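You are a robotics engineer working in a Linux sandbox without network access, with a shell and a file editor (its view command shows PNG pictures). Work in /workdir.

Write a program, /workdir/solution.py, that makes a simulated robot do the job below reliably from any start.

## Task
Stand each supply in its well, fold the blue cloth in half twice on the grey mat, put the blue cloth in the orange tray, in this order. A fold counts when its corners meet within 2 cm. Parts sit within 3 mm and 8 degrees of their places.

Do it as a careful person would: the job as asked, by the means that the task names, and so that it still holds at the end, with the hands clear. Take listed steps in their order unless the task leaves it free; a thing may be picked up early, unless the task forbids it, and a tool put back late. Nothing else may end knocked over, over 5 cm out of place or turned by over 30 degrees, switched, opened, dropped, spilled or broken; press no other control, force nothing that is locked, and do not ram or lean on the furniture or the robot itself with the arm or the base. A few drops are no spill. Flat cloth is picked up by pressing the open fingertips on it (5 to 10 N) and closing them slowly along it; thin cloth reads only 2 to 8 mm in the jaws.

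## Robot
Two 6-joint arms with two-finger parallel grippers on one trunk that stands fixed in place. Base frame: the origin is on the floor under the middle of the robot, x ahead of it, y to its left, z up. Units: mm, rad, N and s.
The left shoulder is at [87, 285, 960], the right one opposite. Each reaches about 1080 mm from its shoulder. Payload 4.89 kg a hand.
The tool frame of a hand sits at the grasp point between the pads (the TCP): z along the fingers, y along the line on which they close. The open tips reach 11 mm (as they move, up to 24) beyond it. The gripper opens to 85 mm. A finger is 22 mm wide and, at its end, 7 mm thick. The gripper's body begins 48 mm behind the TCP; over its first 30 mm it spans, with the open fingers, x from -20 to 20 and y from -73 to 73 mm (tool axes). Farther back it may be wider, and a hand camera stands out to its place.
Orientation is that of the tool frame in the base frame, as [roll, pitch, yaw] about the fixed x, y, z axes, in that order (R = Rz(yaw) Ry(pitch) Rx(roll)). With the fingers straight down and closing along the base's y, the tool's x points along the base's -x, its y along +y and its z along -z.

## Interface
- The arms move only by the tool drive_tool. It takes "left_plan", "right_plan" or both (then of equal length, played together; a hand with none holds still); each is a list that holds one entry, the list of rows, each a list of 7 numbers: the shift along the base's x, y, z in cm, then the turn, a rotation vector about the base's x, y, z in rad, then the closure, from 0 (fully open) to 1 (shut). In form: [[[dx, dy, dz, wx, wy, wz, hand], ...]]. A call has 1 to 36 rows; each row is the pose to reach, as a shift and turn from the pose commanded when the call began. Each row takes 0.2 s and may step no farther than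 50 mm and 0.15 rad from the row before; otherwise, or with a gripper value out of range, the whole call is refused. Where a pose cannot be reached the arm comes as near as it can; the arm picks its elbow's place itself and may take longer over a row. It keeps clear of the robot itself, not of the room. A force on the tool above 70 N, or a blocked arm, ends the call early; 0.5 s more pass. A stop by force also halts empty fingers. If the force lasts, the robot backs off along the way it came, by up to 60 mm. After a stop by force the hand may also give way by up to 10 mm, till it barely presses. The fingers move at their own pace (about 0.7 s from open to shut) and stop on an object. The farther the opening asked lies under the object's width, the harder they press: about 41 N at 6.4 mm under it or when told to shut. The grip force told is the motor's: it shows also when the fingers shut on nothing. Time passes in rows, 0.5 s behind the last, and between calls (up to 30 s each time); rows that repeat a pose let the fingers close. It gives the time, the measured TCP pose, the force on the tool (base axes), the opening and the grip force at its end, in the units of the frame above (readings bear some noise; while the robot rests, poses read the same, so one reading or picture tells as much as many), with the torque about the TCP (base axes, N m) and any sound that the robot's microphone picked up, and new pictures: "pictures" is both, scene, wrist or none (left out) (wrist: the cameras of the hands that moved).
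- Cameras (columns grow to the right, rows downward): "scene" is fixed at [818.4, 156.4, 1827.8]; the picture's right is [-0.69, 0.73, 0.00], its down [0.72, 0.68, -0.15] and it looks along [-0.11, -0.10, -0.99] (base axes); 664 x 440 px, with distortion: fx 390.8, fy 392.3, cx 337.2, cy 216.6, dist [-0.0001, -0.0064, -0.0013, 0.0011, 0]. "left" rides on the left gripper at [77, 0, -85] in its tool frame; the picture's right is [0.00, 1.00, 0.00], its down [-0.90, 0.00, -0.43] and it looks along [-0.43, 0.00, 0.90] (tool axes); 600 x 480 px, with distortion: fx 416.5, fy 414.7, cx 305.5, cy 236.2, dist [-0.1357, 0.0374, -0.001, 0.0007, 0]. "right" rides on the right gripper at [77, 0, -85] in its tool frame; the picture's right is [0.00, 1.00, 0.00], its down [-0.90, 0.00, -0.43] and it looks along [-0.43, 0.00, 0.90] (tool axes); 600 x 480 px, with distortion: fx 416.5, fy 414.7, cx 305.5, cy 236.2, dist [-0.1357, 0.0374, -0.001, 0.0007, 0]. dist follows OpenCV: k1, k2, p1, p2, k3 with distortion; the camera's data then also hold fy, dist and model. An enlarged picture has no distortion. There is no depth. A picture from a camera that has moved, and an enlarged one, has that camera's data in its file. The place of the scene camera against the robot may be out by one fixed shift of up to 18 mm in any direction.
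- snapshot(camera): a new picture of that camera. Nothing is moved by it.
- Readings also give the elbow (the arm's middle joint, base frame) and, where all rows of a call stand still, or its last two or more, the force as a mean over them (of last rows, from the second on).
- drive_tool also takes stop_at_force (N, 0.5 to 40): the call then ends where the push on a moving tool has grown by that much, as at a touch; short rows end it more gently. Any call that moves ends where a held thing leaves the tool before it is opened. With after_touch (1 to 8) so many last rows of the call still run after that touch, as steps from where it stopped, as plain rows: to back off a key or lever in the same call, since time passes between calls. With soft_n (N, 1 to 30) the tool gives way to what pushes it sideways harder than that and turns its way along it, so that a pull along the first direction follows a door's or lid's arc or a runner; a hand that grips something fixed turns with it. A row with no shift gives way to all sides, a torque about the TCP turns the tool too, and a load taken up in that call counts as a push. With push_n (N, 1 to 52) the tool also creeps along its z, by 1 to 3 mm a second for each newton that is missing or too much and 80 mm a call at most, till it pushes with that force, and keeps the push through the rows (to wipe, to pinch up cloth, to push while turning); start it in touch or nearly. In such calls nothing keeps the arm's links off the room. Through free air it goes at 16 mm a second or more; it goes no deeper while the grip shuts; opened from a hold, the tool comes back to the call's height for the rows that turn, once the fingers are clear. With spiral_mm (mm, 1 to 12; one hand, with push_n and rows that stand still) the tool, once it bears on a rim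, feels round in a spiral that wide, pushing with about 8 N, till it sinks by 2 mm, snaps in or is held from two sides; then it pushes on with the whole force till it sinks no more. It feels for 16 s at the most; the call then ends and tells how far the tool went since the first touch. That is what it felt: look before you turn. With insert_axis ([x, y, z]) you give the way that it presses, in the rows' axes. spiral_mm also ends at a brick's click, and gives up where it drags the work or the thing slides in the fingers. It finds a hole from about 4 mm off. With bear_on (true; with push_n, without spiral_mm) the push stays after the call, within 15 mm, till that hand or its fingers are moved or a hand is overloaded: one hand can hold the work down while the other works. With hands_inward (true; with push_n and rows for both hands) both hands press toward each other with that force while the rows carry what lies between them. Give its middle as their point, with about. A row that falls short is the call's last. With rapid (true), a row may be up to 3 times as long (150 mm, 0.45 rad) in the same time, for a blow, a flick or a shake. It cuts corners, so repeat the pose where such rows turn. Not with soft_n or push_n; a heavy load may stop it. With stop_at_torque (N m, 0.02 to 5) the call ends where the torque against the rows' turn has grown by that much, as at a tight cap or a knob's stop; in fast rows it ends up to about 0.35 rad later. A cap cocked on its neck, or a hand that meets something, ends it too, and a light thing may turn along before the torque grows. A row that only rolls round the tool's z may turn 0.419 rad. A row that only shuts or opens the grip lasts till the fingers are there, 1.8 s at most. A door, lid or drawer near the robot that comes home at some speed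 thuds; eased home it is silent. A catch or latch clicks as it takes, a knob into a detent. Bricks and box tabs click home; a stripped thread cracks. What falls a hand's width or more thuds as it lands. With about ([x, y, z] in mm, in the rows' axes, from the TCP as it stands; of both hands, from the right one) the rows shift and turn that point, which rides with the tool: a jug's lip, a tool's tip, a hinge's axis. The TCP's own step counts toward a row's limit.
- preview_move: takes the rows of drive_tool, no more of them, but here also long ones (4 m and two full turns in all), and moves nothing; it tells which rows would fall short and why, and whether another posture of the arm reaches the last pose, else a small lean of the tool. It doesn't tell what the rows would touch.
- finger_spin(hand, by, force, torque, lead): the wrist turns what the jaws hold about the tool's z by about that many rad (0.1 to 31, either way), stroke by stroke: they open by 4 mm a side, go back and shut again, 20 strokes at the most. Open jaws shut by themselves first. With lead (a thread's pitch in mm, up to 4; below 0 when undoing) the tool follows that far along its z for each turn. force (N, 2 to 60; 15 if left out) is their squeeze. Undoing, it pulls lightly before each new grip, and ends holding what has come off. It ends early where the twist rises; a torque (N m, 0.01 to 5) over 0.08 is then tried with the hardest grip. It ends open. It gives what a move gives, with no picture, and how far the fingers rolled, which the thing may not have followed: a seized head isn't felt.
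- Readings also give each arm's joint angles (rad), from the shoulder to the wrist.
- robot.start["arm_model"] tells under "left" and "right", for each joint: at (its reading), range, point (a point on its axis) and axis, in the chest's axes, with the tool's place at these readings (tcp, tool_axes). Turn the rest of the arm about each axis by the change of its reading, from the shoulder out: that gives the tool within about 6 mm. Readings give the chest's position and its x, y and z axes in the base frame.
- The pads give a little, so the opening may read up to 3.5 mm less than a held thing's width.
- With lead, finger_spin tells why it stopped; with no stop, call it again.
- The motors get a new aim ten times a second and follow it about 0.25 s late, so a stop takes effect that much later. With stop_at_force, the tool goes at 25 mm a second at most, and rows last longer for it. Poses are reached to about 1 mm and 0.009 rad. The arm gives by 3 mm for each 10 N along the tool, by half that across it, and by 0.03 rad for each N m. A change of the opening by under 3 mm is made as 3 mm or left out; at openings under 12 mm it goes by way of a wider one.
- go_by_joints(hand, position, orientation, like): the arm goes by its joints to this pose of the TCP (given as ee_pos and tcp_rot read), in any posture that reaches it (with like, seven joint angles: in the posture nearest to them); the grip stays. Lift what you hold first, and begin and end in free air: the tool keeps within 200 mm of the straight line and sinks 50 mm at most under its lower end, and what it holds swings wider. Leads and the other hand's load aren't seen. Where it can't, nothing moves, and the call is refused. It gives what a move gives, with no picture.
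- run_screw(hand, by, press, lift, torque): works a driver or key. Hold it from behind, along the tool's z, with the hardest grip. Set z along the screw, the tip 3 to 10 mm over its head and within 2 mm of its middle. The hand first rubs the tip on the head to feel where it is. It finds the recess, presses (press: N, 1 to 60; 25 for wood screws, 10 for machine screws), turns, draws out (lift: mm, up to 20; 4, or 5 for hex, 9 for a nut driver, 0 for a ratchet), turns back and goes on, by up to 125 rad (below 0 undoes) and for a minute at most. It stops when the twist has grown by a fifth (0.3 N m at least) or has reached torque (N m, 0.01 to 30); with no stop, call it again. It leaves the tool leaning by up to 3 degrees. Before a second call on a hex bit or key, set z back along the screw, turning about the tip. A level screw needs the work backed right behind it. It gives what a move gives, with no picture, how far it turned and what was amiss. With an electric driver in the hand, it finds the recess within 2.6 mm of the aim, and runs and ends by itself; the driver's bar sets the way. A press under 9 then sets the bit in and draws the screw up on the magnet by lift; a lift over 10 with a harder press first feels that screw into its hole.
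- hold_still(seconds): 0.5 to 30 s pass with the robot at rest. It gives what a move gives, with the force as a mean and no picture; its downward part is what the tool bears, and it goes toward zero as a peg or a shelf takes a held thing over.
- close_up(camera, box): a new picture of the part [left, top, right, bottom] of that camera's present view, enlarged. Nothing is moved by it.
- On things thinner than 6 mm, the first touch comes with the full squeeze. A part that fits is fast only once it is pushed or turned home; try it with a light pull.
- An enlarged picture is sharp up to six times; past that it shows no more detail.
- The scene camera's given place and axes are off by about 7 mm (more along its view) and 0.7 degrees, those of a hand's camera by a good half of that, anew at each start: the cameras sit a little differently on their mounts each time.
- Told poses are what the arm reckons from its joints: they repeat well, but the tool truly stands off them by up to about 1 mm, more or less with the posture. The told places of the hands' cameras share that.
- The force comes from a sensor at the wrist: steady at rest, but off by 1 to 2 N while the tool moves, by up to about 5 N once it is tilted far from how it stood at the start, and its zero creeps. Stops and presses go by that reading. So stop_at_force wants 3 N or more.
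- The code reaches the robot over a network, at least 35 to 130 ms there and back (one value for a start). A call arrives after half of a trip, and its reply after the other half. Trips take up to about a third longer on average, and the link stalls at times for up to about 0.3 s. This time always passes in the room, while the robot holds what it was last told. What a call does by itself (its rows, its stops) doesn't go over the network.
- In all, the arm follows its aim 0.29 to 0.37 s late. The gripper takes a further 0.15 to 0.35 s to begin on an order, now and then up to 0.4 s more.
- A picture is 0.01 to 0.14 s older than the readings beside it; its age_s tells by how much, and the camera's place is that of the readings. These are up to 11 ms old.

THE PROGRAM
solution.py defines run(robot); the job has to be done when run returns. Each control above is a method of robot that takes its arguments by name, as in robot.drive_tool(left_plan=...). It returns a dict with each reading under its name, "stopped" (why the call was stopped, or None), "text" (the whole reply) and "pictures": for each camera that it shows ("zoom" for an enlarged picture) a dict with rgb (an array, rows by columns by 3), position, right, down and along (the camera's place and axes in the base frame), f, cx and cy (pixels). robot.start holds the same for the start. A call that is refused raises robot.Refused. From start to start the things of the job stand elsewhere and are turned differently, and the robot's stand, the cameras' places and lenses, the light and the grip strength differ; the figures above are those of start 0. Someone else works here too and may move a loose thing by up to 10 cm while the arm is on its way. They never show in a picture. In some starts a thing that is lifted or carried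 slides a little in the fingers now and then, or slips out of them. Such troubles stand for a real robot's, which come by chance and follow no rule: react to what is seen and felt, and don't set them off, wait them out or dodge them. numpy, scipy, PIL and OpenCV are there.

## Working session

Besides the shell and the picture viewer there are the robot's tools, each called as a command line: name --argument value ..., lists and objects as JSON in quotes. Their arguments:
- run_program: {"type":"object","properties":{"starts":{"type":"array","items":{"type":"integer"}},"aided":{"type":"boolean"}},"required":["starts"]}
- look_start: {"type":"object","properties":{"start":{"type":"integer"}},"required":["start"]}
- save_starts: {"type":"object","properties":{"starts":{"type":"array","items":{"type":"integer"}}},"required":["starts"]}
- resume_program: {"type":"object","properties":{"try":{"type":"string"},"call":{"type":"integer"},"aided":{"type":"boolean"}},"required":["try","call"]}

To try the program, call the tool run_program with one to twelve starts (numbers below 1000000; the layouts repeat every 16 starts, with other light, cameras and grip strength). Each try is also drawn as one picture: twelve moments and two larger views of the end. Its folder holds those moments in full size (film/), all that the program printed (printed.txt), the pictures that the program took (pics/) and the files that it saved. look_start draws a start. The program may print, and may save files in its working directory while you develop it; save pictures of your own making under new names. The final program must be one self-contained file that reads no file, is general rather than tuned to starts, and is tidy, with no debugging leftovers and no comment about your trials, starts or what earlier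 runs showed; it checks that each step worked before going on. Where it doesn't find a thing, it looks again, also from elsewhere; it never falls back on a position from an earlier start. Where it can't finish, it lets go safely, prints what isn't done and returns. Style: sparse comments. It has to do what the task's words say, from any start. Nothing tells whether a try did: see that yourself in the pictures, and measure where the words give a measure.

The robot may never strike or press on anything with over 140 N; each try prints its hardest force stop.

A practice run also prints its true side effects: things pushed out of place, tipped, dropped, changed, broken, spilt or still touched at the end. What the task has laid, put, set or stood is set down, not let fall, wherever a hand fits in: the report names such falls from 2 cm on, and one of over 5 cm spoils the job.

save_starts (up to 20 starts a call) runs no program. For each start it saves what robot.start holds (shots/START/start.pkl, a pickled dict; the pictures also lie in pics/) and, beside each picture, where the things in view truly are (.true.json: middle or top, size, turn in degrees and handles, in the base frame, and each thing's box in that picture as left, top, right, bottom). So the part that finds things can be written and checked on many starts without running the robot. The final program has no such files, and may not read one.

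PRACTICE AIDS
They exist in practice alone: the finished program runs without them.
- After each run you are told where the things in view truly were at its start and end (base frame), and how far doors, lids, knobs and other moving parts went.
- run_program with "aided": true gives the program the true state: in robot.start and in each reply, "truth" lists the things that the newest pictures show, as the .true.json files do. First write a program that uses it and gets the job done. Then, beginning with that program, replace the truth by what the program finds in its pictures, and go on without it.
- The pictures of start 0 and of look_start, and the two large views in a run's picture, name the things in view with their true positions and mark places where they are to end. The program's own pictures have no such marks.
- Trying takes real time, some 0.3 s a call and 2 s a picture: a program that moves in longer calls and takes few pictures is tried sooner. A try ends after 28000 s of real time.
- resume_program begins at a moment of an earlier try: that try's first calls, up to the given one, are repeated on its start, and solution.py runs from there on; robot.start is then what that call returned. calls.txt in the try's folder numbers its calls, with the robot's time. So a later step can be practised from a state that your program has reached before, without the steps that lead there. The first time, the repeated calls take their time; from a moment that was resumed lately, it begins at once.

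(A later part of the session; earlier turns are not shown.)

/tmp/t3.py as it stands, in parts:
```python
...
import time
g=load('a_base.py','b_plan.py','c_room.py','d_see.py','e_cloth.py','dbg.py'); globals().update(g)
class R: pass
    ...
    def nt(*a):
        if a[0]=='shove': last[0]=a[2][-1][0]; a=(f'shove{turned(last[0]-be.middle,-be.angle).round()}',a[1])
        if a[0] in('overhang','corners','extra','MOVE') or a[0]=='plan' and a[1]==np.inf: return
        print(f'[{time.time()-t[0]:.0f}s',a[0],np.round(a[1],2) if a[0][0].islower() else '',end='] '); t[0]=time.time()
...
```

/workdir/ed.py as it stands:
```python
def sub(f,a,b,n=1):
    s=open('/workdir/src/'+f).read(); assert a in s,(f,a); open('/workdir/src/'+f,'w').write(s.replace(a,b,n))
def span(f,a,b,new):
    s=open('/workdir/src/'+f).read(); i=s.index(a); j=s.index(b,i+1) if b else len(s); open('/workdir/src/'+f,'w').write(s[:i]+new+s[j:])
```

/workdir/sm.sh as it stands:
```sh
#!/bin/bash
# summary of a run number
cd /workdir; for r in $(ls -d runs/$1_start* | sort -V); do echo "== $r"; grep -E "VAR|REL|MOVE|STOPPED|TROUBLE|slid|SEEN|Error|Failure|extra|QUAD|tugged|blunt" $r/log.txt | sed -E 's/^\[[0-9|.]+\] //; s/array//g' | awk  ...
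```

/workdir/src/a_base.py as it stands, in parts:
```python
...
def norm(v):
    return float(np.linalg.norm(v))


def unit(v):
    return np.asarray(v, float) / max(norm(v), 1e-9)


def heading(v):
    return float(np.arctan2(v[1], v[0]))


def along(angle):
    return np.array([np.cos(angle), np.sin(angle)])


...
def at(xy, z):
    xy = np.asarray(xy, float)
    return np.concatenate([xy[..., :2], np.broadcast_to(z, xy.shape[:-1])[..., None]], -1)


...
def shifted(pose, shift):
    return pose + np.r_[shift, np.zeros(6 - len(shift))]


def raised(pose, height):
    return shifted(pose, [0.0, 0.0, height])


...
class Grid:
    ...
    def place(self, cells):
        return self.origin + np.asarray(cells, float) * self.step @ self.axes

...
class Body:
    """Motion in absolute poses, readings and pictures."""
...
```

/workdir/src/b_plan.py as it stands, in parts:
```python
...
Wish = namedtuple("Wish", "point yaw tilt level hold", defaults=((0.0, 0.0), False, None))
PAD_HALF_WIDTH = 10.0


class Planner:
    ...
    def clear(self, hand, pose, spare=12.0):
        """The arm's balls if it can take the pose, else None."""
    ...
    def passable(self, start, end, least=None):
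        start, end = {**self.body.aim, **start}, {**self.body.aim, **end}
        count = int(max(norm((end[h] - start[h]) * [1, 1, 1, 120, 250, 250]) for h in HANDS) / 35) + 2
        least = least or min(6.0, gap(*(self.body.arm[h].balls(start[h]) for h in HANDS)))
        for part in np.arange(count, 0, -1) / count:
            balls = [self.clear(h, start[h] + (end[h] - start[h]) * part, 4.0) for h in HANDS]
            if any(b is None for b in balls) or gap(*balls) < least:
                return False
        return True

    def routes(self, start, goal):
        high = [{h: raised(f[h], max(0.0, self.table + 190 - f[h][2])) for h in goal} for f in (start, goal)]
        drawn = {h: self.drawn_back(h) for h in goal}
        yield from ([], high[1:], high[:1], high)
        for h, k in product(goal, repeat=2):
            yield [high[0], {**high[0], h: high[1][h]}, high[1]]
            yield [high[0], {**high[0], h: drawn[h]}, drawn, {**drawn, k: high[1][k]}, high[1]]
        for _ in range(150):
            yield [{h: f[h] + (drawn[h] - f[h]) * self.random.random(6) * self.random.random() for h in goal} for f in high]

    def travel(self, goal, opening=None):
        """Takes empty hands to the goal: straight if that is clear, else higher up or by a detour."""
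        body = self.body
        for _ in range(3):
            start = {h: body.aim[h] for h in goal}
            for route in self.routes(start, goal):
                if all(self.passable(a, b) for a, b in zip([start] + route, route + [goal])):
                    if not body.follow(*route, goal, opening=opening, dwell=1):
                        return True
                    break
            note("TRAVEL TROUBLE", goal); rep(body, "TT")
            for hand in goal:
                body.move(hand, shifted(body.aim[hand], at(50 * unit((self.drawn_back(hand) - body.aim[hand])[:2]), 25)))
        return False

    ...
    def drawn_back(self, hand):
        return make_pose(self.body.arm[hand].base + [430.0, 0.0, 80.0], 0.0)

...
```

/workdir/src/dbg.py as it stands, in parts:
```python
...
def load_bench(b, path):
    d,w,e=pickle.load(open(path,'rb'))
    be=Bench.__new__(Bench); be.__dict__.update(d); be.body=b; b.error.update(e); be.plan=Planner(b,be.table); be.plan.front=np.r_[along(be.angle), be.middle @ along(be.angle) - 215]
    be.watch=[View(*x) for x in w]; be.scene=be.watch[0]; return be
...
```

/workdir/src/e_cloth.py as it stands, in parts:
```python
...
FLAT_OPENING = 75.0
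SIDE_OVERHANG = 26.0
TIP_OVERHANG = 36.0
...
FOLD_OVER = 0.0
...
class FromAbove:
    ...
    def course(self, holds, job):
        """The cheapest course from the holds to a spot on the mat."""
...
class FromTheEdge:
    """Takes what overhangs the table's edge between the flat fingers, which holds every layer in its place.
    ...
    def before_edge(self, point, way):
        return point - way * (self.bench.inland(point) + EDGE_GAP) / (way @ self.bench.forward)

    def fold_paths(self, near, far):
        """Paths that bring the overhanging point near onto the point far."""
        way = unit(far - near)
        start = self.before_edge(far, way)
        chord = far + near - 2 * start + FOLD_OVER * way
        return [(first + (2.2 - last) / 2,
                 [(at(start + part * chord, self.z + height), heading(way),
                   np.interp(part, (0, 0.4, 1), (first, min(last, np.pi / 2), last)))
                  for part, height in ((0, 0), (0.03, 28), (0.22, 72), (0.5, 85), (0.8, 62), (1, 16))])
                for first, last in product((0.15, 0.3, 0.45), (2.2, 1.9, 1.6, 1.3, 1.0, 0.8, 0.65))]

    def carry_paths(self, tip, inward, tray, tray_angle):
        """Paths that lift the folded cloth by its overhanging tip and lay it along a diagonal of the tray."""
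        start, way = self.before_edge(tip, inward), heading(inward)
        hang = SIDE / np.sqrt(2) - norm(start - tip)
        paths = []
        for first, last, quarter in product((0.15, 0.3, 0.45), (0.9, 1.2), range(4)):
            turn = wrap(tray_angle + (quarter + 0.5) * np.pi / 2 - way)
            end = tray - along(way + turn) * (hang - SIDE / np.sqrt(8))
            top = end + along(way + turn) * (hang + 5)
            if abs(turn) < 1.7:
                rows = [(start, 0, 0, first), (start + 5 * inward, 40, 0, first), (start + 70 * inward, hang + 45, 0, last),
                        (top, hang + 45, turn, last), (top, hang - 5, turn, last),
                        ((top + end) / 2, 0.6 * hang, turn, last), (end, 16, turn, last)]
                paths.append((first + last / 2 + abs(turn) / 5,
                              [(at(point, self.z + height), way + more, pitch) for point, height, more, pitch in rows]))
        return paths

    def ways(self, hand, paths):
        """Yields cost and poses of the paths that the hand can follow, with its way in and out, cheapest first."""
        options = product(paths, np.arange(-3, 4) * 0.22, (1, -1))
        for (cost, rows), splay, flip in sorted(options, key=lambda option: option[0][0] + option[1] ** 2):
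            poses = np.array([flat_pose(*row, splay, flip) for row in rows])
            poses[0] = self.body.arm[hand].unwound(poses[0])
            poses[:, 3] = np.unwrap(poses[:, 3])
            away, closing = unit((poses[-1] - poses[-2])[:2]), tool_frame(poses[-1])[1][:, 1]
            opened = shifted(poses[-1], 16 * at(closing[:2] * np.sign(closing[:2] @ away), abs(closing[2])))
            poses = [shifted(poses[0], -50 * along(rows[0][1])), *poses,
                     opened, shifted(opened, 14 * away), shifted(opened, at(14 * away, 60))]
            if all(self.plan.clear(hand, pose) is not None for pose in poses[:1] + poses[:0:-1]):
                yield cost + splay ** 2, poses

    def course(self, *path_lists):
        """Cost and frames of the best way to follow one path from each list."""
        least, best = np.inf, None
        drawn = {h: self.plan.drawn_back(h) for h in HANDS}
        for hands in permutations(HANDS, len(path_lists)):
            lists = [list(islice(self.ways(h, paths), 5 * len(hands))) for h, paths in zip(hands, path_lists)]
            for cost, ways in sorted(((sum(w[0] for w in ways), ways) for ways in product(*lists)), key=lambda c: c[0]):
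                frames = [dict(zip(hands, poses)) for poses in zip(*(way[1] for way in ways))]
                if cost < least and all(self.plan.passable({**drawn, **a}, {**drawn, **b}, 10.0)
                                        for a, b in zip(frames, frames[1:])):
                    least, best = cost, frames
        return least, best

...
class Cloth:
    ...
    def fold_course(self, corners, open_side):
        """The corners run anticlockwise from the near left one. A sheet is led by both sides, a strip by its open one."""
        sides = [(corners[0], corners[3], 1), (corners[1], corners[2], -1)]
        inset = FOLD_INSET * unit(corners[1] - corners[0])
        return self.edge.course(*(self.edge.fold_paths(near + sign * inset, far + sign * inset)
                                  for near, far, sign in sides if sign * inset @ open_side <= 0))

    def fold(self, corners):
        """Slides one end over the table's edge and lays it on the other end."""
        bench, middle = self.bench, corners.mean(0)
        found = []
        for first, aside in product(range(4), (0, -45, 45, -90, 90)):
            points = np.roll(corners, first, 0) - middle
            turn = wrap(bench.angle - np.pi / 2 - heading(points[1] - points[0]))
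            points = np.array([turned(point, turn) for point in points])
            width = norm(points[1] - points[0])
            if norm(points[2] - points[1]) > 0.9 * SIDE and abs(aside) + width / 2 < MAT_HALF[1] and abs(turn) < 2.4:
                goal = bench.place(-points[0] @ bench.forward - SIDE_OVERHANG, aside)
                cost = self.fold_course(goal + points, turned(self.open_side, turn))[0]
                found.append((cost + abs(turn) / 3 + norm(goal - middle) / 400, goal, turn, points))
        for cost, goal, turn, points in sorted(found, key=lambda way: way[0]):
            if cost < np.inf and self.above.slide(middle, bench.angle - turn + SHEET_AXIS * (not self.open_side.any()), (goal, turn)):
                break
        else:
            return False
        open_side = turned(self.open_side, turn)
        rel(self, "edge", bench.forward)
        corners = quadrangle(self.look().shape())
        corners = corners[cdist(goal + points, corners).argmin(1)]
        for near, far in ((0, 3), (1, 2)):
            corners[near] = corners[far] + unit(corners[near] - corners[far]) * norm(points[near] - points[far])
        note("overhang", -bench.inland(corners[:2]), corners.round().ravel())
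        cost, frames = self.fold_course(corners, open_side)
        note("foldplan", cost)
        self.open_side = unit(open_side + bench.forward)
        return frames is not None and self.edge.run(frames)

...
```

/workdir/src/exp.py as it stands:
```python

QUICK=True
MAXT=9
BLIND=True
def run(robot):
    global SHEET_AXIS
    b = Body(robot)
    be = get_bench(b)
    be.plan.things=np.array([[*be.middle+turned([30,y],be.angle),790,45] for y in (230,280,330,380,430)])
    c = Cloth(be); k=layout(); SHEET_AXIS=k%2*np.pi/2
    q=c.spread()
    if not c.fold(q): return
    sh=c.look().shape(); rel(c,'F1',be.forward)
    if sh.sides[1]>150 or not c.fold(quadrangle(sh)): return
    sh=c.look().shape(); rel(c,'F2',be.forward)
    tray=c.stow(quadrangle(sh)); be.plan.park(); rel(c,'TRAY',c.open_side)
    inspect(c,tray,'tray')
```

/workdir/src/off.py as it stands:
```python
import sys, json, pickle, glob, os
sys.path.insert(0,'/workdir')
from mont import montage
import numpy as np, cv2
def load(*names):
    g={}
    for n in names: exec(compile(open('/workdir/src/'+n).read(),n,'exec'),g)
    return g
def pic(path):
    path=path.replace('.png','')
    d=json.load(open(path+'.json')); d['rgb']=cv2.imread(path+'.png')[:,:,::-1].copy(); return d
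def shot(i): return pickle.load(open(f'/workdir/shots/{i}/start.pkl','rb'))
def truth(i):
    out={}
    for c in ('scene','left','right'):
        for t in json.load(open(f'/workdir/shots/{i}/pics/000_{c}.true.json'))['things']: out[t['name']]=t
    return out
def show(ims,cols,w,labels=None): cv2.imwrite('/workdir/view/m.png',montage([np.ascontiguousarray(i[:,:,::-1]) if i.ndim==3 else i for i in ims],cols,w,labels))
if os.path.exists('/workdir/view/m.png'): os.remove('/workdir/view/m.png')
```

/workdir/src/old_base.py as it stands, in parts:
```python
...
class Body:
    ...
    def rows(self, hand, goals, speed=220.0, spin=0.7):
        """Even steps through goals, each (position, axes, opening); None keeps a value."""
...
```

```bash
cd /workdir && python3 - <<'E'
from ed import *
span('e_cloth.py','    def fold_paths','    def carry_paths','''    def fold_paths(self, near, far, pull):
        """Paths that draw the cloth nearer by pull and bring its overhanging point near onto the point far."""
        way = unit(far - near)
        start = self.before_edge(far, way)
        chord = far + near - 2 * start + FOLD_OVER * way
        arc = [(start, 0, 0)] + [(start - pull * self.bench.forward + part * chord, height, part) for part, height in
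                                 ((0, 2), (0.03, 28), (0.22, 72), (0.5, 85), (0.8, 62), (1, 16))]
        return [(first + (2.2 - last) / 2,
                 [(at(point, self.z + height), heading(way), np.interp(part, (0, 0.4, 1), (first, min(last, 1.57), last)))
                  for point, height, part in arc])
                for first, last in product((0.15, 0.3, 0.45), (2.2, 1.9, 1.6, 1.3, 1.0, 0.8))]

''')
span('e_cloth.py','        return self.edge.course(*(self.edge.fold_paths','    def fold(self','''        for pull in (0, 30, 58):
            cost, frames = self.edge.course(*(self.edge.fold_paths(near + sign * inset, far + sign * inset, pull)
                                              for near, far, sign in sides if sign * inset @ open_side <= 0))
            if frames:
                break
        return cost + pull / 50, frames

''')
E
sed -i "s/        if a\[0\] in('overhang'/        if a[0][0]=='T': print(a,b.aim)\n        if a[0] in('plan','overhang'/" /tmp/t3.py; timeout 570 python3 /tmp/t3.py 4 15 | cut -c1-700
```

```text
start 4 [ 575. -577.] [13s shove[-65.  -0.] 0.0] [42s shove[-115.   90.] 0.0] [0s foldplan 0.35] [6s shove[-162.   90.] 0.0] [0s carryplan 1.06] 
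start 15 [814.  46.] [8s shove[-115.  -45.] 0.0] [0s foldplan 0.9] ('TRAVEL TROUBLE', {'left': array([545.088, 101.203, 743.99 ,  -1.573,   1.421,  -0.003]), 'right': array([544.714, -98.796, 743.99 ,  -1.573,   1.421,  -0.003])}) {'left': array([ 638.41 ,   96.908, 1056.805,   -0.382,    0.255,   -0.103]), 'right': array([ 714.991, -126.869, 1056.805,    1.042,    0.139,    0.237])}
[2s TRAVEL TROUBLE ] ('TRAVEL TROUBLE', {'left': array([545.088, 101.203, 743.99 ,  -1.573,   1.421,  -0.003]), 'right': array([544.714, -98.796, 743.99 ,  -1.573,   1.421,  -0.003])}) {'left': array([ 617.551,  142.349, 1081.805,   -0.382,    0.255,   -0.103]), 'right': array([ 684.52 , -166.511, 1081.805,    1.042,    0.139,    0.237])}
[1s TRAVEL TROUBLE ] ('TRAVEL TROUBLE', {'left': array([545.088, 101.203, 743.99 ,  -1.573,   1.421,  -0.003]), 'right': array([544.714, -98.796, 743.99 ,  -1.573,   1.421,  -0.003])}) {'left': array([ 596.692,  187.791, 1106.805,   -0.382,    0.255,   -0.103]), 'right': array([ 654.049, -206.153, 1106.805,    1.042,    0.139,    0.237])}
[1s TRAVEL TROUBLE ] [2s shove[-115.  -45.] 0.0] [0s foldplan 0.45] [4s shove[-162.  -45.] 0.0] [0s carryplan 0.76] 
```

```bash
cd /workdir && python3 - <<'E'
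from ed import *
span('b_plan.py','        for _ in range(150):','    def travel','''        yield from self.detours(start, goal)

    def detours(self, start, goal):
        """Grows random ways from both ends till they can be joined."""
        trees = [[start]], [[goal]]
        for k in range(1500):
            grown, other = trees[k % 2], trees[1 - k % 2]
            way = grown[self.random.integers(len(grown))]
            hand = self.random.choice(list(goal))
            step = (self.drawn_back(hand) - way[-1][hand]) * self.random.random(6) + self.random.normal(0, 50, 6) / POSE_SCALE
            node = {**way[-1], hand: way[-1][hand] + step * self.random.random()}
            if self.passable(way[-1], node) and self.clear(hand, raised(node[hand], -40)) is not None:
                grown.append(way + [node])
                rest = min(other, key=lambda rest: sum(norm((rest[-1][h] - node[h]) * POSE_SCALE) for h in goal))
                if self.passable(node, rest[-1]):
                    yield (grown[-1] + rest[::-1])[1:-1][::1 - 2 * (k % 2)]

''')
sub('b_plan.py','* [1, 1, 1, 120, 250, 250])','* POSE_SCALE)')
sub('b_plan.py','PAD_HALF_WIDTH = 10.0','PAD_HALF_WIDTH = 10.0\nPOSE_SCALE = np.array([1, 1, 1, 120, 250, 250])')
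E
timeout 570 python3 /tmp/t3.py 15 | cut -c1-700
cat > /tmp/t4.py <<'E'
import sys; sys.path.insert(0,'/workdir/src')
from off import *
g=load('a_base.py','b_plan.py','c_room.py','d_see.py','e_cloth.py','dbg.py'); globals().update(g)
class R: pass
r=R(); r.start=shot(4); b=Body(r); be=load_bench(b,'/workdir/runs/033_start4/bench.pkl')
E=FromTheEdge(be)
for aside in (0,45,90):
  for pull in (0,58):
    for h,s in (('left',100),('right',-100)):
        w=list(E.ways(h,E.fold_paths(be.place(-26,aside+s),be.place(226,aside+s),pull)))
        print(aside,pull,h,len(w),[(round(c,2),p[1][3:].round(1),p[-4][4:].round(1)) for c,p in w[:1]])
E
python3 /tmp/t4.py
```

```text
start 15 [814.  46.] [9s shove[-115.  -45.] 0.0] [0s foldplan 0.9] ('TRAVEL TROUBLE', {'left': array([545.088, 101.203, 743.99 ,  -1.573,   1.421,  -0.003]), 'right': array([544.714, -98.796, 743.99 ,  -1.573,   1.421,  -0.003])}) {'left': array([ 638.41 ,   96.908, 1056.805,   -0.382,    0.255,   -0.103]), 'right': array([ 714.991, -126.869, 1056.805,    1.042,    0.139,    0.237])}
[72s TRAVEL TROUBLE ] ('TRAVEL TROUBLE', {'left': array([545.088, 101.203, 743.99 ,  -1.573,   1.421,  -0.003]), 'right': array([544.714, -98.796, 743.99 ,  -1.573,   1.421,  -0.003])}) {'left': array([ 617.551,  142.349, 1081.805,   -0.382,    0.255,   -0.103]), 'right': array([ 684.52 , -166.511, 1081.805,    1.042,    0.139,    0.237])}
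[57s TRAVEL TROUBLE ] ('TRAVEL TROUBLE', {'left': array([545.088, 101.203, 743.99 ,  -1.573,   1.421,  -0.003]), 'right': array([544.714, -98.796, 743.99 ,  -1.573,   1.421,  -0.003])}) {'left': array([ 596.692,  187.791, 1106.805,   -0.382,    0.255,   -0.103]), 'right': array([ 654.049, -206.153, 1106.805,    1.042,    0.139,    0.237])}
[56s TRAVEL TROUBLE ] [2s shove[-115.  -45.] 0.0] [0s foldplan 0.45] [4s shove[-162.  -45.] 0.0] [0s carryplan 0.76] 
0 0 left 0 []
0 0 right 0 []
0 58 left 18 [(np.float64(0.85), array([-2.4,  1. , -1. ]), array([ 0.5, -0.5]))]
0 58 right 0 []
45 0 left 0 []
45 0 right 0 []
45 58 left 36 [(np.float64(0.8), array([-2.5,  0.8, -1.2]), array([ 0.2, -0.6]))]
45 58 right 0 []
90 0 left 0 []
90 0 right 0 []
90 58 left 42 [(np.float64(0.75), array([-2.4,  1. , -1. ]), array([ 0.4, -0.4]))]
90 58 right 0 []
```

```bash
cd /workdir && python3 - <<'E'
from ed import *
sub('e_cloth.py','for a, b in zip(frames, frames[1:])):\n                    least, best = cost, frames','for a, b in zip(frames[:1] + frames, frames)):\n                    least, best = cost, frames')
span('e_cloth.py','        arc = [(start, 0, 0)]','    def carry_paths','''        arc = [at(start, self.z)] + [at(start - pull * self.bench.forward + part * chord, self.z + height) for part, height
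                                     in ((0, 3 + pull / 4), (0.03, 28), (0.22, 72), (0.5, 85), (0.8, 62), (1, 16))]
        paths = []
        for first, last in product(FLAT_PITCHES, (2.2, 1.9, 1.6, 1.3, 1.0)):
            pitches = np.minimum([first, first + pull / 150, first + 0.15 + pull / 150, 1.1, 1.65, 2.0, last], last)
            paths.append((first + (2.2 - last) / 2, [(point, heading(way), pitch) for point, pitch in zip(arc, pitches)]))
        return paths

''')
sub('e_cloth.py','product((0.15, 0.3, 0.45), (0.9, 1.2), range(4))','product(FLAT_PITCHES, (0.9, 1.2), range(4))')
sub('e_cloth.py','SIDE_OVERHANG = ','FLAT_PITCHES = (0.15, 0.3, 0.45, 0.6)\nSIDE_OVERHANG = ')
sub('e_cloth.py','shifted(poses[0], -50 * along(rows[0][1]))','shifted(poses[0], -40 * along(rows[0][1]))')
E
python3 /tmp/t4.py;  timeout 570 python3 /tmp/t3.py 15 4 | cut -c1-700
```

```text
0 0 left 0 []
0 0 right 0 []
0 58 left 0 []
0 58 right 0 []
45 0 left 0 []
45 0 right 5 [(np.float64(1.04), array([ 0.4,  0. , -1.1]), array([-0.9, -0.1]))]
45 58 left 16 [(np.float64(0.8), array([-2.5,  0.8, -1.2]), array([ 0.2, -0.6]))]
45 58 right 5 [(np.float64(1.04), array([ 0.4,  0. , -1.1]), array([-0.9, -0.1]))]
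90 0 left 0 []
90 0 right 10 [(np.float64(0.79), array([ 0.6,  0.3, -1. ]), array([-0.7,  0.1]))]
90 58 left 24 [(np.float64(0.75), array([-2.4,  1. , -1. ]), array([ 0.4, -0.4]))]
90 58 right 10 [(np.float64(0.79), array([ 0.6,  0.3, -1. ]), array([-0.7,  0.1]))]

start 15 [814.  46.] [8s shove[-115.  -45.] 0.0] [0s foldplan 0.95] [2s shove[-115.  -45.] 0.0] [0s foldplan 0.45] [5s shove[-162.  -45.] 0.0] [0s carryplan 0.76] 
start 4 [ 575. -577.] [12s shove[-65.  -0.] 0.0] [34s shove[-115.   90.] 0.0] [0s foldplan 0.35] [7s shove[-162.   90.] 0.0] [0s carryplan 1.06] 
```

```bash
cd /workdir && ./build.sh a_base.py b_plan.py c_room.py d_see.py e_cloth.py dbg.py exp.py logwrap.py; sed -i 's/QUAD|tugged|blunt"/tugged|COMB"/' sm.sh
```

```text
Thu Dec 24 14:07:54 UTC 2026
```

run_program --starts '[0,1,2,3,6,7,8,10,11,12,14,15]' --aided true

```text
start 0: the program ran to its end; ended at 375 s after 134 calls; force stops 0; side effects: none; picture: runs/036_start0/film.png
truly, at the start (base frame, mm): glue stick middle [796.0, 233.0, 784.0], turned -140.0 degrees; small alcohol bottle middle [713.0, 355.0, 792.0], turned -173.0 degrees; grease pot middle [834.0, 333.0, 768.0], turned -11.0 degrees; dust brush middle [747.0, 413.0, 779.0], turned -75.0 degrees; scouring block middle [739.0, 298.0, 770.0], turned -80.0 degrees; blue cloth middle [824.0, -6.0, 763.0], its own corners [[841.0, 119.0, 757.0], [834.0, 20.0, 743.0], [895.0, -69.0, 765.0], [726.0, 4.0, 743.0]], 31% lying open; grey mat top [865.0, 0.0, 742.0], turned -90.0 degrees; care tray top [850.0, -320.0, 744.0], turned -90.0 degrees
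truly, at the end (base frame, mm): glue stick middle [796.0, 233.0, 784.0], turned -140.0 degrees; small alcohol bottle middle [713.0, 355.0, 792.0], turned -173.0 degrees; grease pot middle [834.0, 333.0, 768.0], turned -11.0 degrees; dust brush middle [747.0, 413.0, 779.0], turned -75.0 degrees; scouring block middle [739.0, 298.0, 770.0], turned -80.0 degrees; blue cloth middle [857.0, -319.0, 753.0], its own corners [[776.0, -294.0, 748.0], [804.0, -253.0, 745.0], [804.0, -247.0, 745.0], [813.0, -262.0, 755.0]], 27% lying open; grey mat top [865.0, 0.0, 742.0], turned -90.0 degrees; care tray top [850.0, -320.0, 744.0], turned -90.0 degrees; orange tray middle [850.0, -320.0, 751.0], turned -90.0 degrees

start 1: the program ran to its end; ended at 261 s after 121 calls; force stops 0; side effects: none; picture: runs/036_start1/film.png
truly, at the start (base frame, mm): glue stick middle [794.0, 115.0, 784.0], turned 122.0 degrees; small alcohol bottle middle [672.0, 215.0, 792.0], turned 138.0 degrees; grease pot middle [664.0, 287.0, 768.0], turned -35.0 degrees; dust brush middle [751.0, 188.0, 779.0], turned -66.0 degrees; scouring block middle [697.0, 140.0, 770.0], turned 72.0 degrees; blue cloth middle [818.0, -71.0, 761.0], its own corners [[837.0, 34.0, 743.0], [848.0, -62.0, 743.0], [885.0, -140.0, 743.0], [724.0, -72.0, 743.0]], 30% lying open; grey mat top [815.0, -100.0, 742.0], turned -90.0 degrees; care tray top [800.0, -420.0, 744.0], turned -90.0 degrees; orange tray middle [800.0, -420.0, 751.0], turned -90.0 degrees
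truly, at the end (base frame, mm): glue stick middle [794.0, 115.0, 784.0], turned 122.0 degrees; small alcohol bottle middle [672.0, 215.0, 792.0], turned 138.0 degrees; grease pot middle [664.0, 287.0, 768.0], turned -35.0 degrees; dust brush middle [751.0, 188.0, 779.0], turned -66.0 degrees; scouring block middle [697.0, 140.0, 770.0], turned 72.0 degrees; blue cloth middle [792.0, -421.0, 750.0], its own corners [[732.0, -480.0, 745.0], [735.0, -469.0, 754.0], [738.0, -489.0, 752.0], [731.0, -476.0, 748.0]], 27% lying open; grey mat top [815.0, -100.0, 742.0], turned -90.0 degrees; care tray top [800.0, -420.0, 744.0], turned -90.0 degrees; orange tray middle [800.0, -420.0, 751.0], turned -90.0 degrees

start 2: the program ran to its end; ended at 199 s after 93 calls; force stops 0; side effects: none; picture: runs/036_start2/film.png
truly, at the start (base frame, mm): glue stick middle [742.0, 267.0, 784.0], turned -133.0 degrees; small alcohol bottle middle [747.0, 171.0, 792.0], turned 13.0 degrees; grease pot middle [691.0, 213.0, 768.0], turned 10.0 degrees; dust brush middle [749.0, 341.0, 779.0], turned -82.0 degrees; scouring block middle [667.0, 461.0, 770.0], turned -125.0 degrees; blue cloth middle [765.0, -79.0, 760.0], its own corners [[751.0, 22.0, 743.0], [792.0, -55.0, 743.0], [854.0, -129.0, 743.0], [676.0, -105.0, 743.0]], 30% lying open; grey mat top [815.0, -50.0, 742.0], turned -90.0 degrees; care tray top [800.0, -370.0, 744.0], turned -90.0 degrees; orange tray middle [800.0, -370.0, 751.0], turned -90.0 degrees
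truly, at the end (base frame, mm): glue stick middle [742.0, 267.0, 784.0], turned -133.0 degrees; small alcohol bottle middle [747.0, 171.0, 792.0], turned 13.0 degrees; grease pot middle [691.0, 213.0, 768.0], turned 10.0 degrees; dust brush middle [749.0, 341.0, 779.0], turned -82.0 degrees; blue cloth middle [753.0, 3.0, 747.0], its own corners [[850.0, 94.0, 755.0], [851.0, 102.0, 743.0], [809.0, -145.0, 743.0], [633.0, 7.0, 742.0]], 58% lying open; grey mat top [815.0, -50.0, 742.0], turned -90.0 degrees; care tray top [800.0, -370.0, 744.0], turned -90.0 degrees; orange tray middle [800.0, -370.0, 751.0], turned -90.0 degrees

start 3: the program ran to its end; ended at 134 s after 65 calls; force stops 0; side effects: none; picture: runs/036_start3/film.png
truly, at the start (base frame, mm): glue stick middle [828.0, 563.0, 784.0], turned 91.0 degrees; small alcohol bottle middle [681.0, 275.0, 792.0], turned -94.0 degrees; grease pot middle [685.0, 467.0, 768.0], turned -75.0 degrees; dust brush middle [654.0, 393.0, 779.0], turned -100.0 degrees; scouring block middle [707.0, 333.0, 770.0], turned 101.0 degrees; blue cloth middle [755.0, 26.0, 760.0], its own corners [[741.0, 140.0, 744.0], [780.0, 48.0, 743.0], [845.0, -38.0, 743.0], [661.0, 13.0, 743.0]], 30% lying open; grey mat top [815.0, 50.0, 742.0], turned -90.0 degrees; care tray top [800.0, -270.0, 744.0], turned -90.0 degrees; orange tray middle [800.0, -270.0, 751.0], turned -90.0 degrees
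truly, at the end (base frame, mm): glue stick middle [828.0, 563.0, 784.0], turned 91.0 degrees; small alcohol bottle middle [681.0, 275.0, 792.0], turned -94.0 degrees; grease pot middle [685.0, 467.0, 768.0], turned -75.0 degrees; dust brush middle [654.0, 393.0, 779.0], turned -100.0 degrees; scouring block middle [707.0, 333.0, 770.0], turned 101.0 degrees; blue cloth middle [703.0, 8.0, 742.0], its own corners [[584.0, -123.0, 724.0], [590.0, 131.0, 724.0], [827.0, 132.0, 758.0], [832.0, -115.0, 743.0]], 96% lying open; grey mat top [815.0, 50.0, 742.0], turned -90.0 degrees; care tray top [800.0, -270.0, 744.0], turned -90.0 degrees; orange tray middle [800.0, -270.0, 751.0], turned -90.0 degrees

start 6: the program ran to its end; ended at 139 s after 66 calls; force stops 0; side effects: none; picture: runs/036_start6/film.png
truly, at the start (base frame, mm): glue stick middle [797.0, 190.0, 784.0], turned -104.0 degrees; small alcohol bottle middle [690.0, 417.0, 792.0], turned -92.0 degrees; grease pot middle [694.0, 339.0, 768.0], turned -96.0 degrees; dust brush middle [646.0, 245.0, 779.0], turned -93.0 degrees; scouring block middle [785.0, 288.0, 770.0], turned -160.0 degrees; blue cloth middle [774.0, -30.0, 761.0], its own corners [[764.0, 78.0, 743.0], [785.0, -15.0, 743.0], [860.0, -85.0, 743.0], [682.0, -43.0, 743.0]], 30% lying open; grey mat top [815.0, -50.0, 742.0], turned -90.0 degrees; care tray top [800.0, -370.0, 744.0], turned -90.0 degrees; orange tray middle [800.0, -370.0, 751.0], turned -90.0 degrees
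truly, at the end (base frame, mm): glue stick middle [797.0, 190.0, 784.0], turned -104.0 degrees; small alcohol bottle middle [690.0, 417.0, 792.0], turned -92.0 degrees; grease pot middle [694.0, 339.0, 768.0], turned -96.0 degrees; dust brush middle [646.0, 245.0, 779.0], turned -93.0 degrees; scouring block middle [785.0, 288.0, 770.0], turned -160.0 degrees; blue cloth middle [701.0, -51.0, 742.0], its own corners [[589.0, 70.0, 709.0], [818.0, 77.0, 743.0], [834.0, -170.0, 743.0], [585.0, -183.0, 732.0]], 93% lying open; grey mat top [815.0, -50.0, 742.0], turned -90.0 degrees; care tray top [800.0, -370.0, 744.0], turned -90.0 degrees; orange tray middle [800.0, -370.0, 751.0], turned -90.0 degrees

start 7: the program ran to its end; ended at 262 s after 120 calls; force stops 0; side effects: none; picture: runs/036_start7/film.png
truly, at the start (base frame, mm): glue stick middle [852.0, 297.0, 784.0], turned 159.0 degrees; small alcohol bottle middle [743.0, 312.0, 792.0], turned 167.0 degrees; grease pot middle [729.0, 189.0, 768.0], turned 4.0 degrees; dust brush middle [691.0, 273.0, 779.0], turned -114.0 degrees; scouring block middle [757.0, 388.0, 770.0], turned 93.0 degrees; blue cloth middle [865.0, -102.0, 759.0], its own corners [[881.0, 14.0, 744.0], [892.0, -81.0, 743.0], [944.0, -158.0, 743.0], [764.0, -114.0, 743.0]], 32% lying open; grey mat top [865.0, -100.0, 742.0], turned -90.0 degrees; care tray top [850.0, -420.0, 744.0], turned -90.0 degrees; orange tray middle [850.0, -420.0, 751.0], turned -90.0 degrees
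truly, at the end (base frame, mm): glue stick middle [852.0, 297.0, 784.0], turned 159.0 degrees; small alcohol bottle middle [743.0, 312.0, 792.0], turned 167.0 degrees; grease pot middle [729.0, 189.0, 768.0], turned 4.0 degrees; dust brush middle [691.0, 273.0, 779.0], turned -114.0 degrees; scouring block middle [757.0, 388.0, 770.0], turned 93.0 degrees; blue cloth middle [839.0, -425.0, 749.0], its own corners [[780.0, -489.0, 745.0], [782.0, -480.0, 753.0], [780.0, -485.0, 747.0], [793.0, -492.0, 748.0]], 27% lying open; grey mat top [865.0, -100.0, 742.0], turned -90.0 degrees; care tray top [850.0, -420.0, 744.0], turned -90.0 degrees; orange tray middle [850.0, -420.0, 751.0], turned -90.0 degrees

start 8: the program ran to its end; ended at 337 s after 151 calls; force stops 0; side effects: none; picture: runs/036_start8/film.png
truly, at the start (base frame, mm): glue stick middle [632.0, 152.0, 784.0], turned -168.0 degrees; small alcohol bottle middle [697.0, 156.0, 792.0], turned -67.0 degrees; grease pot middle [731.0, 69.0, 768.0], turned 19.0 degrees; dust brush middle [758.0, 304.0, 779.0], turned -116.0 degrees; scouring block middle [786.0, 423.0, 770.0], turned -149.0 degrees; blue cloth middle [814.0, -185.0, 757.0], its own corners [[901.0, -93.0, 744.0], [843.0, -170.0, 743.0], [870.0, -285.0, 743.0], [706.0, -166.0, 743.0]], 36% lying open; grey mat top [815.0, -150.0, 742.0], turned -90.0 degrees; care tray top [800.0, -470.0, 744.0], turned -90.0 degrees
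truly, at the end (base frame, mm): glue stick middle [632.0, 152.0, 784.0], turned -168.0 degrees; small alcohol bottle middle [697.0, 156.0, 792.0], turned -67.0 degrees; grease pot middle [731.0, 69.0, 768.0], turned 19.0 degrees; dust brush middle [758.0, 304.0, 779.0], turned -116.0 degrees; scouring block middle [786.0, 423.0, 770.0], turned -149.0 degrees; blue cloth middle [796.0, -469.0, 749.0], its own corners [[741.0, -402.0, 750.0], [750.0, -417.0, 764.0], [739.0, -407.0, 745.0], [754.0, -410.0, 750.0]], 28% lying open; grey mat top [815.0, -150.0, 742.0], turned -90.0 degrees; care tray top [800.0, -470.0, 744.0], turned -90.0 degrees; orange tray middle [800.0, -470.0, 751.0], turned -90.0 degrees

start 10: the program ran to its end; ended at 238 s after 119 calls; force stops 0; side effects: none; picture: runs/036_start10/film.png
truly, at the start (base frame, mm): glue stick middle [764.0, 356.0, 784.0], turned 42.0 degrees; small alcohol bottle middle [638.0, 215.0, 792.0], turned 168.0 degrees; grease pot middle [759.0, 126.0, 768.0], turned -16.0 degrees; dust brush middle [695.0, 297.0, 779.0], turned -116.0 degrees; scouring block middle [721.0, 222.0, 770.0], turned -77.0 degrees; blue cloth middle [815.0, -89.0, 758.0], its own corners [[831.0, 24.0, 743.0], [843.0, -72.0, 743.0], [884.0, -160.0, 743.0], [717.0, -87.0, 743.0]], 33% lying open; grey mat top [815.0, -100.0, 742.0], turned -90.0 degrees; care tray top [800.0, -420.0, 744.0], turned -90.0 degrees; orange tray middle [800.0, -420.0, 751.0], turned -90.0 degrees
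truly, at the end (base frame, mm): glue stick middle [764.0, 356.0, 784.0], turned 42.0 degrees; small alcohol bottle middle [638.0, 215.0, 792.0], turned 168.0 degrees; grease pot middle [759.0, 126.0, 768.0], turned -16.0 degrees; dust brush middle [695.0, 297.0, 779.0], turned -116.0 degrees; scouring block middle [721.0, 222.0, 770.0], turned -77.0 degrees; blue cloth middle [795.0, -413.0, 748.0], its own corners [[741.0, -357.0, 755.0], [745.0, -347.0, 745.0], [739.0, -346.0, 750.0], [732.0, -353.0, 748.0]], 27% lying open; grey mat top [815.0, -100.0, 742.0], turned -90.0 degrees; care tray top [800.0, -420.0, 744.0], turned -90.0 degrees; orange tray middle [800.0, -420.0, 751.0], turned -90.0 degrees

start 11: the program ran to its end; ended at 279 s after 130 calls; force stops 0; side effects: none; picture: runs/036_start11/film.png
truly, at the start (base frame, mm): glue stick middle [798.0, 350.0, 784.0], turned 110.0 degrees; small alcohol bottle middle [763.0, 197.0, 792.0], turned 157.0 degrees; grease pot middle [651.0, 201.0, 768.0], turned 49.0 degrees; dust brush middle [636.0, 254.0, 779.0], turned -105.0 degrees; scouring block middle [670.0, 357.0, 770.0], turned 136.0 degrees; blue cloth middle [866.0, -179.0, 760.0], its own corners [[856.0, -70.0, 752.0], [832.0, -152.0, 743.0], [940.0, -272.0, 753.0], [782.0, -162.0, 743.0]], 34% lying open; grey mat top [815.0, -150.0, 742.0], turned -90.0 degrees; care tray top [800.0, -470.0, 744.0], turned -90.0 degrees; orange tray middle [800.0, -470.0, 751.0], turned -90.0 degrees
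truly, at the end (base frame, mm): glue stick middle [798.0, 350.0, 784.0], turned 110.0 degrees; small alcohol bottle middle [763.0, 197.0, 792.0], turned 157.0 degrees; grease pot middle [651.0, 201.0, 768.0], turned 49.0 degrees; dust brush middle [636.0, 254.0, 779.0], turned -105.0 degrees; scouring block middle [670.0, 357.0, 770.0], turned 136.0 degrees; blue cloth middle [791.0, -463.0, 749.0], its own corners [[734.0, -402.0, 749.0], [732.0, -416.0, 754.0], [732.0, -397.0, 745.0], [737.0, -398.0, 747.0]], 27% lying open; grey mat top [815.0, -150.0, 742.0], turned -90.0 degrees; care tray top [800.0, -470.0, 744.0], turned -90.0 degrees; orange tray middle [800.0, -470.0, 751.0], turned -90.0 degrees

start 12: the program ran to its end; ended at 237 s after 110 calls; force stops 0; side effects: none; picture: runs/036_start12/film.png
truly, at the start (base frame, mm): glue stick middle [800.0, 135.0, 784.0], turned 30.0 degrees; small alcohol bottle middle [643.0, 396.0, 792.0], turned 21.0 degrees; grease pot middle [646.0, 139.0, 768.0], turned 72.0 degrees; dust brush middle [682.0, 239.0, 779.0], turned -82.0 degrees; scouring block middle [676.0, 301.0, 770.0], turned 171.0 degrees; blue cloth middle [771.0, -165.0, 759.0], its own corners [[789.0, -45.0, 744.0], [797.0, -149.0, 743.0], [852.0, -239.0, 743.0], [670.0, -167.0, 743.0]], 34% lying open; grey mat top [815.0, -150.0, 742.0], turned -90.0 degrees; care tray top [800.0, -470.0, 744.0], turned -90.0 degrees; orange tray middle [800.0, -470.0, 751.0], turned -90.0 degrees
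truly, at the end (base frame, mm): glue stick middle [800.0, 135.0, 784.0], turned 30.0 degrees; small alcohol bottle middle [643.0, 396.0, 792.0], turned 21.0 degrees; grease pot middle [646.0, 139.0, 768.0], turned 72.0 degrees; dust brush middle [682.0, 239.0, 779.0], turned -82.0 degrees; scouring block middle [676.0, 301.0, 770.0], turned 171.0 degrees; blue cloth middle [797.0, -476.0, 748.0], its own corners [[733.0, -535.0, 749.0], [739.0, -532.0, 751.0], [736.0, -534.0, 745.0], [736.0, -531.0, 747.0]], 28% lying open; grey mat top [815.0, -150.0, 742.0], turned -90.0 degrees; care tray top [800.0, -470.0, 744.0], turned -90.0 degrees; orange tray middle [800.0, -470.0, 751.0], turned -90.0 degrees

start 14: the program ran to its end; ended at 280 s after 105 calls; force stops 0; side effects: none; picture: runs/036_start14/film.png
truly, at the start (base frame, mm): glue stick middle [708.0, 268.0, 784.0], turned 149.0 degrees; small alcohol bottle middle [743.0, 350.0, 792.0], turned 128.0 degrees; grease pot middle [633.0, 201.0, 768.0], turned 135.0 degrees; dust brush middle [754.0, 402.0, 779.0], turned -92.0 degrees; scouring block middle [638.0, 325.0, 770.0], turned -11.0 degrees; blue cloth middle [827.0, 24.0, 760.0], its own corners [[838.0, 137.0, 744.0], [839.0, 51.0, 743.0], [913.0, -40.0, 743.0], [756.0, -18.0, 743.0]], 33% lying open; grey mat top [815.0, 0.0, 742.0], turned -90.0 degrees; care tray top [800.0, -320.0, 744.0], turned -90.0 degrees; orange tray middle [800.0, -320.0, 751.0], turned -90.0 degrees
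truly, at the end (base frame, mm): glue stick middle [708.0, 268.0, 784.0], turned 149.0 degrees; grease pot middle [633.0, 201.0, 768.0], turned 135.0 degrees; scouring block middle [638.0, 325.0, 770.0], turned -11.0 degrees; blue cloth middle [765.0, -2.0, 747.0], its own corners [[715.0, 120.0, 745.0], [815.0, 138.0, 743.0], [876.0, -105.0, 752.0], [843.0, -98.0, 760.0]], 56% lying open; grey mat top [815.0, 0.0, 742.0], turned -90.0 degrees; care tray top [800.0, -320.0, 744.0], turned -90.0 degrees; orange tray middle [800.0, -320.0, 751.0], turned -90.0 degrees

start 15: the program ran to its end; ended at 260 s after 129 calls; force stops 0; side effects: none; picture: runs/036_start15/film.png
truly, at the start (base frame, mm): glue stick middle [806.0, 561.0, 784.0], turned 32.0 degrees; small alcohol bottle middle [760.0, 321.0, 792.0], turned 116.0 degrees; grease pot middle [662.0, 326.0, 768.0], turned -140.0 degrees; dust brush middle [734.0, 387.0, 779.0], turned -81.0 degrees; scouring block middle [724.0, 594.0, 770.0], turned 3.0 degrees; blue cloth middle [800.0, 70.0, 760.0], its own corners [[870.0, 169.0, 743.0], [819.0, 89.0, 743.0], [870.0, -8.0, 743.0], [696.0, 70.0, 743.0]], 34% lying open; grey mat top [815.0, 50.0, 742.0], turned -90.0 degrees; care tray top [800.0, -270.0, 744.0], turned -90.0 degrees
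truly, at the end (base frame, mm): glue stick middle [806.0, 561.0, 784.0], turned 32.0 degrees; small alcohol bottle middle [760.0, 321.0, 792.0], turned 116.0 degrees; grease pot middle [662.0, 326.0, 768.0], turned -140.0 degrees; dust brush middle [734.0, 387.0, 779.0], turned -81.0 degrees; scouring block middle [724.0, 594.0, 770.0], turned 3.0 degrees; blue cloth middle [794.0, -281.0, 748.0], its own corners [[731.0, -336.0, 751.0], [740.0, -341.0, 745.0], [738.0, -346.0, 746.0], [729.0, -338.0, 747.0]], 28% lying open; grey mat top [815.0, 50.0, 742.0], turned -90.0 degrees; care tray top [800.0, -270.0, 744.0], turned -90.0 degrees; orange tray middle [800.0, -270.0, 751.0], turned -90.0 degrees
```

```bash
cd /workdir && ./sm.sh 036
```

```text
== runs/036_start0
(0.31) S TT TT TT (0.31) S e-8 (0.69) S e4 (0.92) TUG (0.97) slide REL edge 122 -128 6|-129 -121 -9|-118 133 -18|124 116 1  0.95 gaps 252 243 244 254 355 347
(0.95) (0.5) REL F1 -7 -128 4|7 -121 2|4 129 10|-3 119 0  0.5 gaps 16 16 247 250 257 240
slide REL edge 128 -12 3|120 4 2|-130 8 4|-119 -0 -7  0.5 gaps 18 17 247 250 259 239
(0.5) (0.25) REL F2 2 -11 2|-5 6 2|9 7 12|-6 -3 14  0.25 gaps 18 18 16 17 22 15
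slide REL edge 7 10 0|-1 -7 -3|-12 2 2|6 -4 8  0.26 gaps 19 21 16 16 21 13
(0.26) REL TRAY -5 38 5|4 -11 2|9 -15 2|-8 -11 12  0.27 gaps 50 20 49 6 55 16

== runs/036_start1
(0.3) S e-5 (0.91) TUG (0.96) TUG (0.99) slide REL edge 123 133 0|123 -119 0|-126 -130 4|-120 117 -26  0.95 gaps 252 249 245 249 362 340
(0.95) (0.52) REL F1 4 128 0|-4 -123 0|-3 -131 3|2 126 12  0.52 gaps 250 256 12 9 258 248
slide REL edge 128 3 0|-121 -3 -10|-131 -3 -7|125 3 11  0.51 gaps 249 257 11 10 259 247
(0.51) (0.26) REL F2 -2 0 0|-5 -1 11|10 2 9|-3 -2 2  0.26 gaps 12 16 3 16 15 9
slide REL edge 2 -0 -9|3 6 3|-6 -9 0|2 4 -4  0.27 gaps 13 16 6 18 15 7
(0.27) REL TRAY 2 -0 2|-7 -6 11|5 10 9|0 -4 5  0.27 gaps 15 15 5 20 13 10

== runs/036_start2
(0.3) S e-11 (0.67) S e-4 (0.79) COMB
slide (0.96) TUG (0.99) TUG (1.0) slide REL edge -122 139 -6|131 106 2|110 -132 4|-119 -114 -31  0.93 gaps 255 232 254 239 356 334
(0.93) (0.58) REL F1 64 80 12|65 88 0|25 -159 0|-153 -9 -1  0.58 gaps 14 233 234 251 243 238

== runs/036_start3
(0.3) S e-8 (0.9) TUG (0.98) TUG (0.99) slide REL edge -124 -130 -19|-119 124 -19|118 126 15|124 -121 0  0.96 gaps 254 248 249 239 354 346
(0.96) TT TT TT 
== runs/036_start6
(0.3) S e-3 (0.82) COMB
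slide (0.96) TUG (1.0) slide REL edge -117 122 -34|112 128 0|127 -119 0|-122 -131 -11  0.93 gaps 232 250 254 248 345 349
(0.93) TT TT TT 
== runs/036_start7
(0.32) S e0 (0.96) TUG (0.99) TUG (1.0) slide REL edge 125 127 0|123 -124 0|-124 -127 -16|-123 124 -21  0.97 gaps 251 251 249 248 357 349
(0.97) (0.52) REL F1 4 124 0|1 -127 0|5 -125 7|-10 128 5  0.52 gaps 251 253 15 8 249 255
slide REL edge 123 -7 0|-124 2 -18|-125 -1 -11|126 6 5  0.51 gaps 247 253 14 8 248 251
(0.51) (0.27) REL F2 -2 -4 0|-0 -1 6|1 -5 1|2 9 3  0.27 gaps 7 14 14 6 3 11
slide REL edge -0 4 -16|-0 1 -4|-3 3 -12|4 -8 -7  0.27 gaps 12 14 16 9 5 10
(0.27) REL TRAY 4 -1 2|-3 -6 10|2 -4 4|-3 10 5  0.27 gaps 12 15 14 8 4 17

== runs/036_start8
(0.36) S e-3 (0.87) TUG (0.92) TUG (0.95) TUG (0.94) TUG (0.95) TUG (0.95) slide REL edge -131 123 -21|117 124 0|123 -120 0|-109 -127 3  0.94 gaps 249 232 252 244 352 338
(0.94) (0.49) REL F1 6 123 8|4 121 0|2 -129 0|-12 -116 30  0.49 gaps 8 35 242 250 252 240
slide REL edge -126 10 -12|-111 8 -20|126 -3 0|112 -15 27  0.48 gaps 17 33 242 238 253 229
(0.48) (0.26) REL F2 8 2 13|-2 -4 25|-1 10 0|-5 -8 12  0.26 gaps 17 22 16 29 18 14
slide REL edge -7 1 8|3 -0 19|-4 -4 -4|9 4 9  0.27 gaps 15 20 16 24 13 12
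(0.27) REL TRAY 8 -1 7|-8 3 21|6 4 2|-6 -5 7  0.28 gaps 22 16 15 24 7 16

== runs/036_start10
(0.33) S e-11 (0.87) TUG (0.98) TUG (1.0) slide REL edge 125 128 0|118 -124 0|-126 -125 -21|-117 121 -29  0.93 gaps 252 246 244 245 357 341
(0.93) (0.48) REL F1 1 128 0|-9 -126 0|7 -123 7|2 122 18  0.48 gaps 254 245 19 18 251 249
slide REL edge -124 4 -14|126 -12 0|123 4 8|-124 4 15  0.49 gaps 251 247 29 18 248 251
(0.49) (0.26) REL F2 -2 -0 15|-0 -12 0|2 3 5|0 10 3  0.26 gaps 19 8 16 16 11 22
slide REL edge -1 -3 8|10 9 -11|-2 1 -12|-7 -6 -9  0.27 gaps 25 9 18 15 20 23
(0.27) REL TRAY -6 3 12|-1 -7 2|4 -3 7|4 7 5  0.27 gaps 15 10 12 8 12 15

== runs/036_start11
(0.34) S e-7 (0.87) TUG (0.91) TUG (1.0) TUG (1.0) slide REL edge -122 126 -27|121 128 0|126 -123 0|-124 -131 -9  0.97 gaps 245 250 258 251 352 357
(0.97) (0.51) REL F1 -3 126 10|-0 125 0|4 -126 0|-0 -125 6  0.51 gaps 10 7 251 251 252 250
slide REL edge -127 -1 -15|-118 1 -22|123 2 0|121 -2 6  0.48 gaps 12 7 249 242 250 241
(0.48) (0.27) REL F2 1 0 9|-10 3 9|4 0 0|5 -3 2  0.27 gaps 11 4 9 17 9 18
slide REL edge -2 0 -6|3 -9 0|-0 3 -19|-1 5 -10  0.27 gaps 13 9 6 23 13 18
(0.27) REL TRAY 1 -1 6|-8 10 11|6 -3 2|1 -6 4  0.27 gaps 15 5 5 21 7 20

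== runs/036_start12
(0.34) S e-10 (0.93) TUG (1.0) slide REL edge -124 132 -15|126 120 0|125 -129 5|-127 -124 -14  0.99 gaps 251 253 256 249 361 352
(0.99) (0.51) REL F1 11 127 5|3 127 0|-6 -127 2|-8 -127 4  0.51 gaps 9 3 254 253 254 253
slide REL edge -129 7 -10|-118 -0 -19|124 -3 3|124 -4 4  0.51 gaps 16 1 254 243 254 243
(0.51) (0.27) REL F2 4 5 3|1 -3 9|-3 -0 1|-1 -1 2  0.27 gaps 11 2 9 9 10 8
slide REL edge -6 -1 -3|2 2 3|2 -2 -5|2 0 -4  0.28 gaps 10 2 8 9 8 7
(0.28) REL TRAY 4 -1 6|-3 1 8|1 1 2|-1 -1 4  0.28 gaps 7 4 5 7 5 5

== runs/036_start14
(0.33) S e-10 (0.74) S e-6 (0.7) S e-2 (0.75) S e-11 (0.89) COMB
slide (0.97) TUG (0.99) slide REL edge -114 115 -34|107 135 0|128 -115 9|-121 -134 -11  0.94 gaps 224 250 250 251 337 353
(0.94) 
== runs/036_start15
(0.34) S e-5 (0.93) TUG (0.97) TUG (0.98) TUG (0.99) slide REL edge 126 129 0|124 -124 0|-131 -129 -10|-118 124 -19  0.96 gaps 253 253 245 255 364 348
(0.96) (0.52) REL F1 -1 127 0|-2 -126 0|9 -128 3|-5 128 11  0.52 gaps 253 257 12 12 255 254
slide REL edge -123 7 -20|123 -11 0|125 -0 3|-125 5 -17  0.48 gaps 247 251 4 12 249 249
(0.48) (0.26) REL F2 5 -1 6|-7 -5 0|-4 5 1|7 1 1  0.26 gaps 14 12 6 10 12 15
slide REL edge -5 3 -1|11 -1 -14|-0 -7 -11|-6 4 -10  0.28 gaps 20 12 9 12 15 18
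(0.28) REL TRAY -1 -5 8|-3 4 2|2 7 3|2 -5 4  0.28 gaps 12 12 5 5 13 12
```

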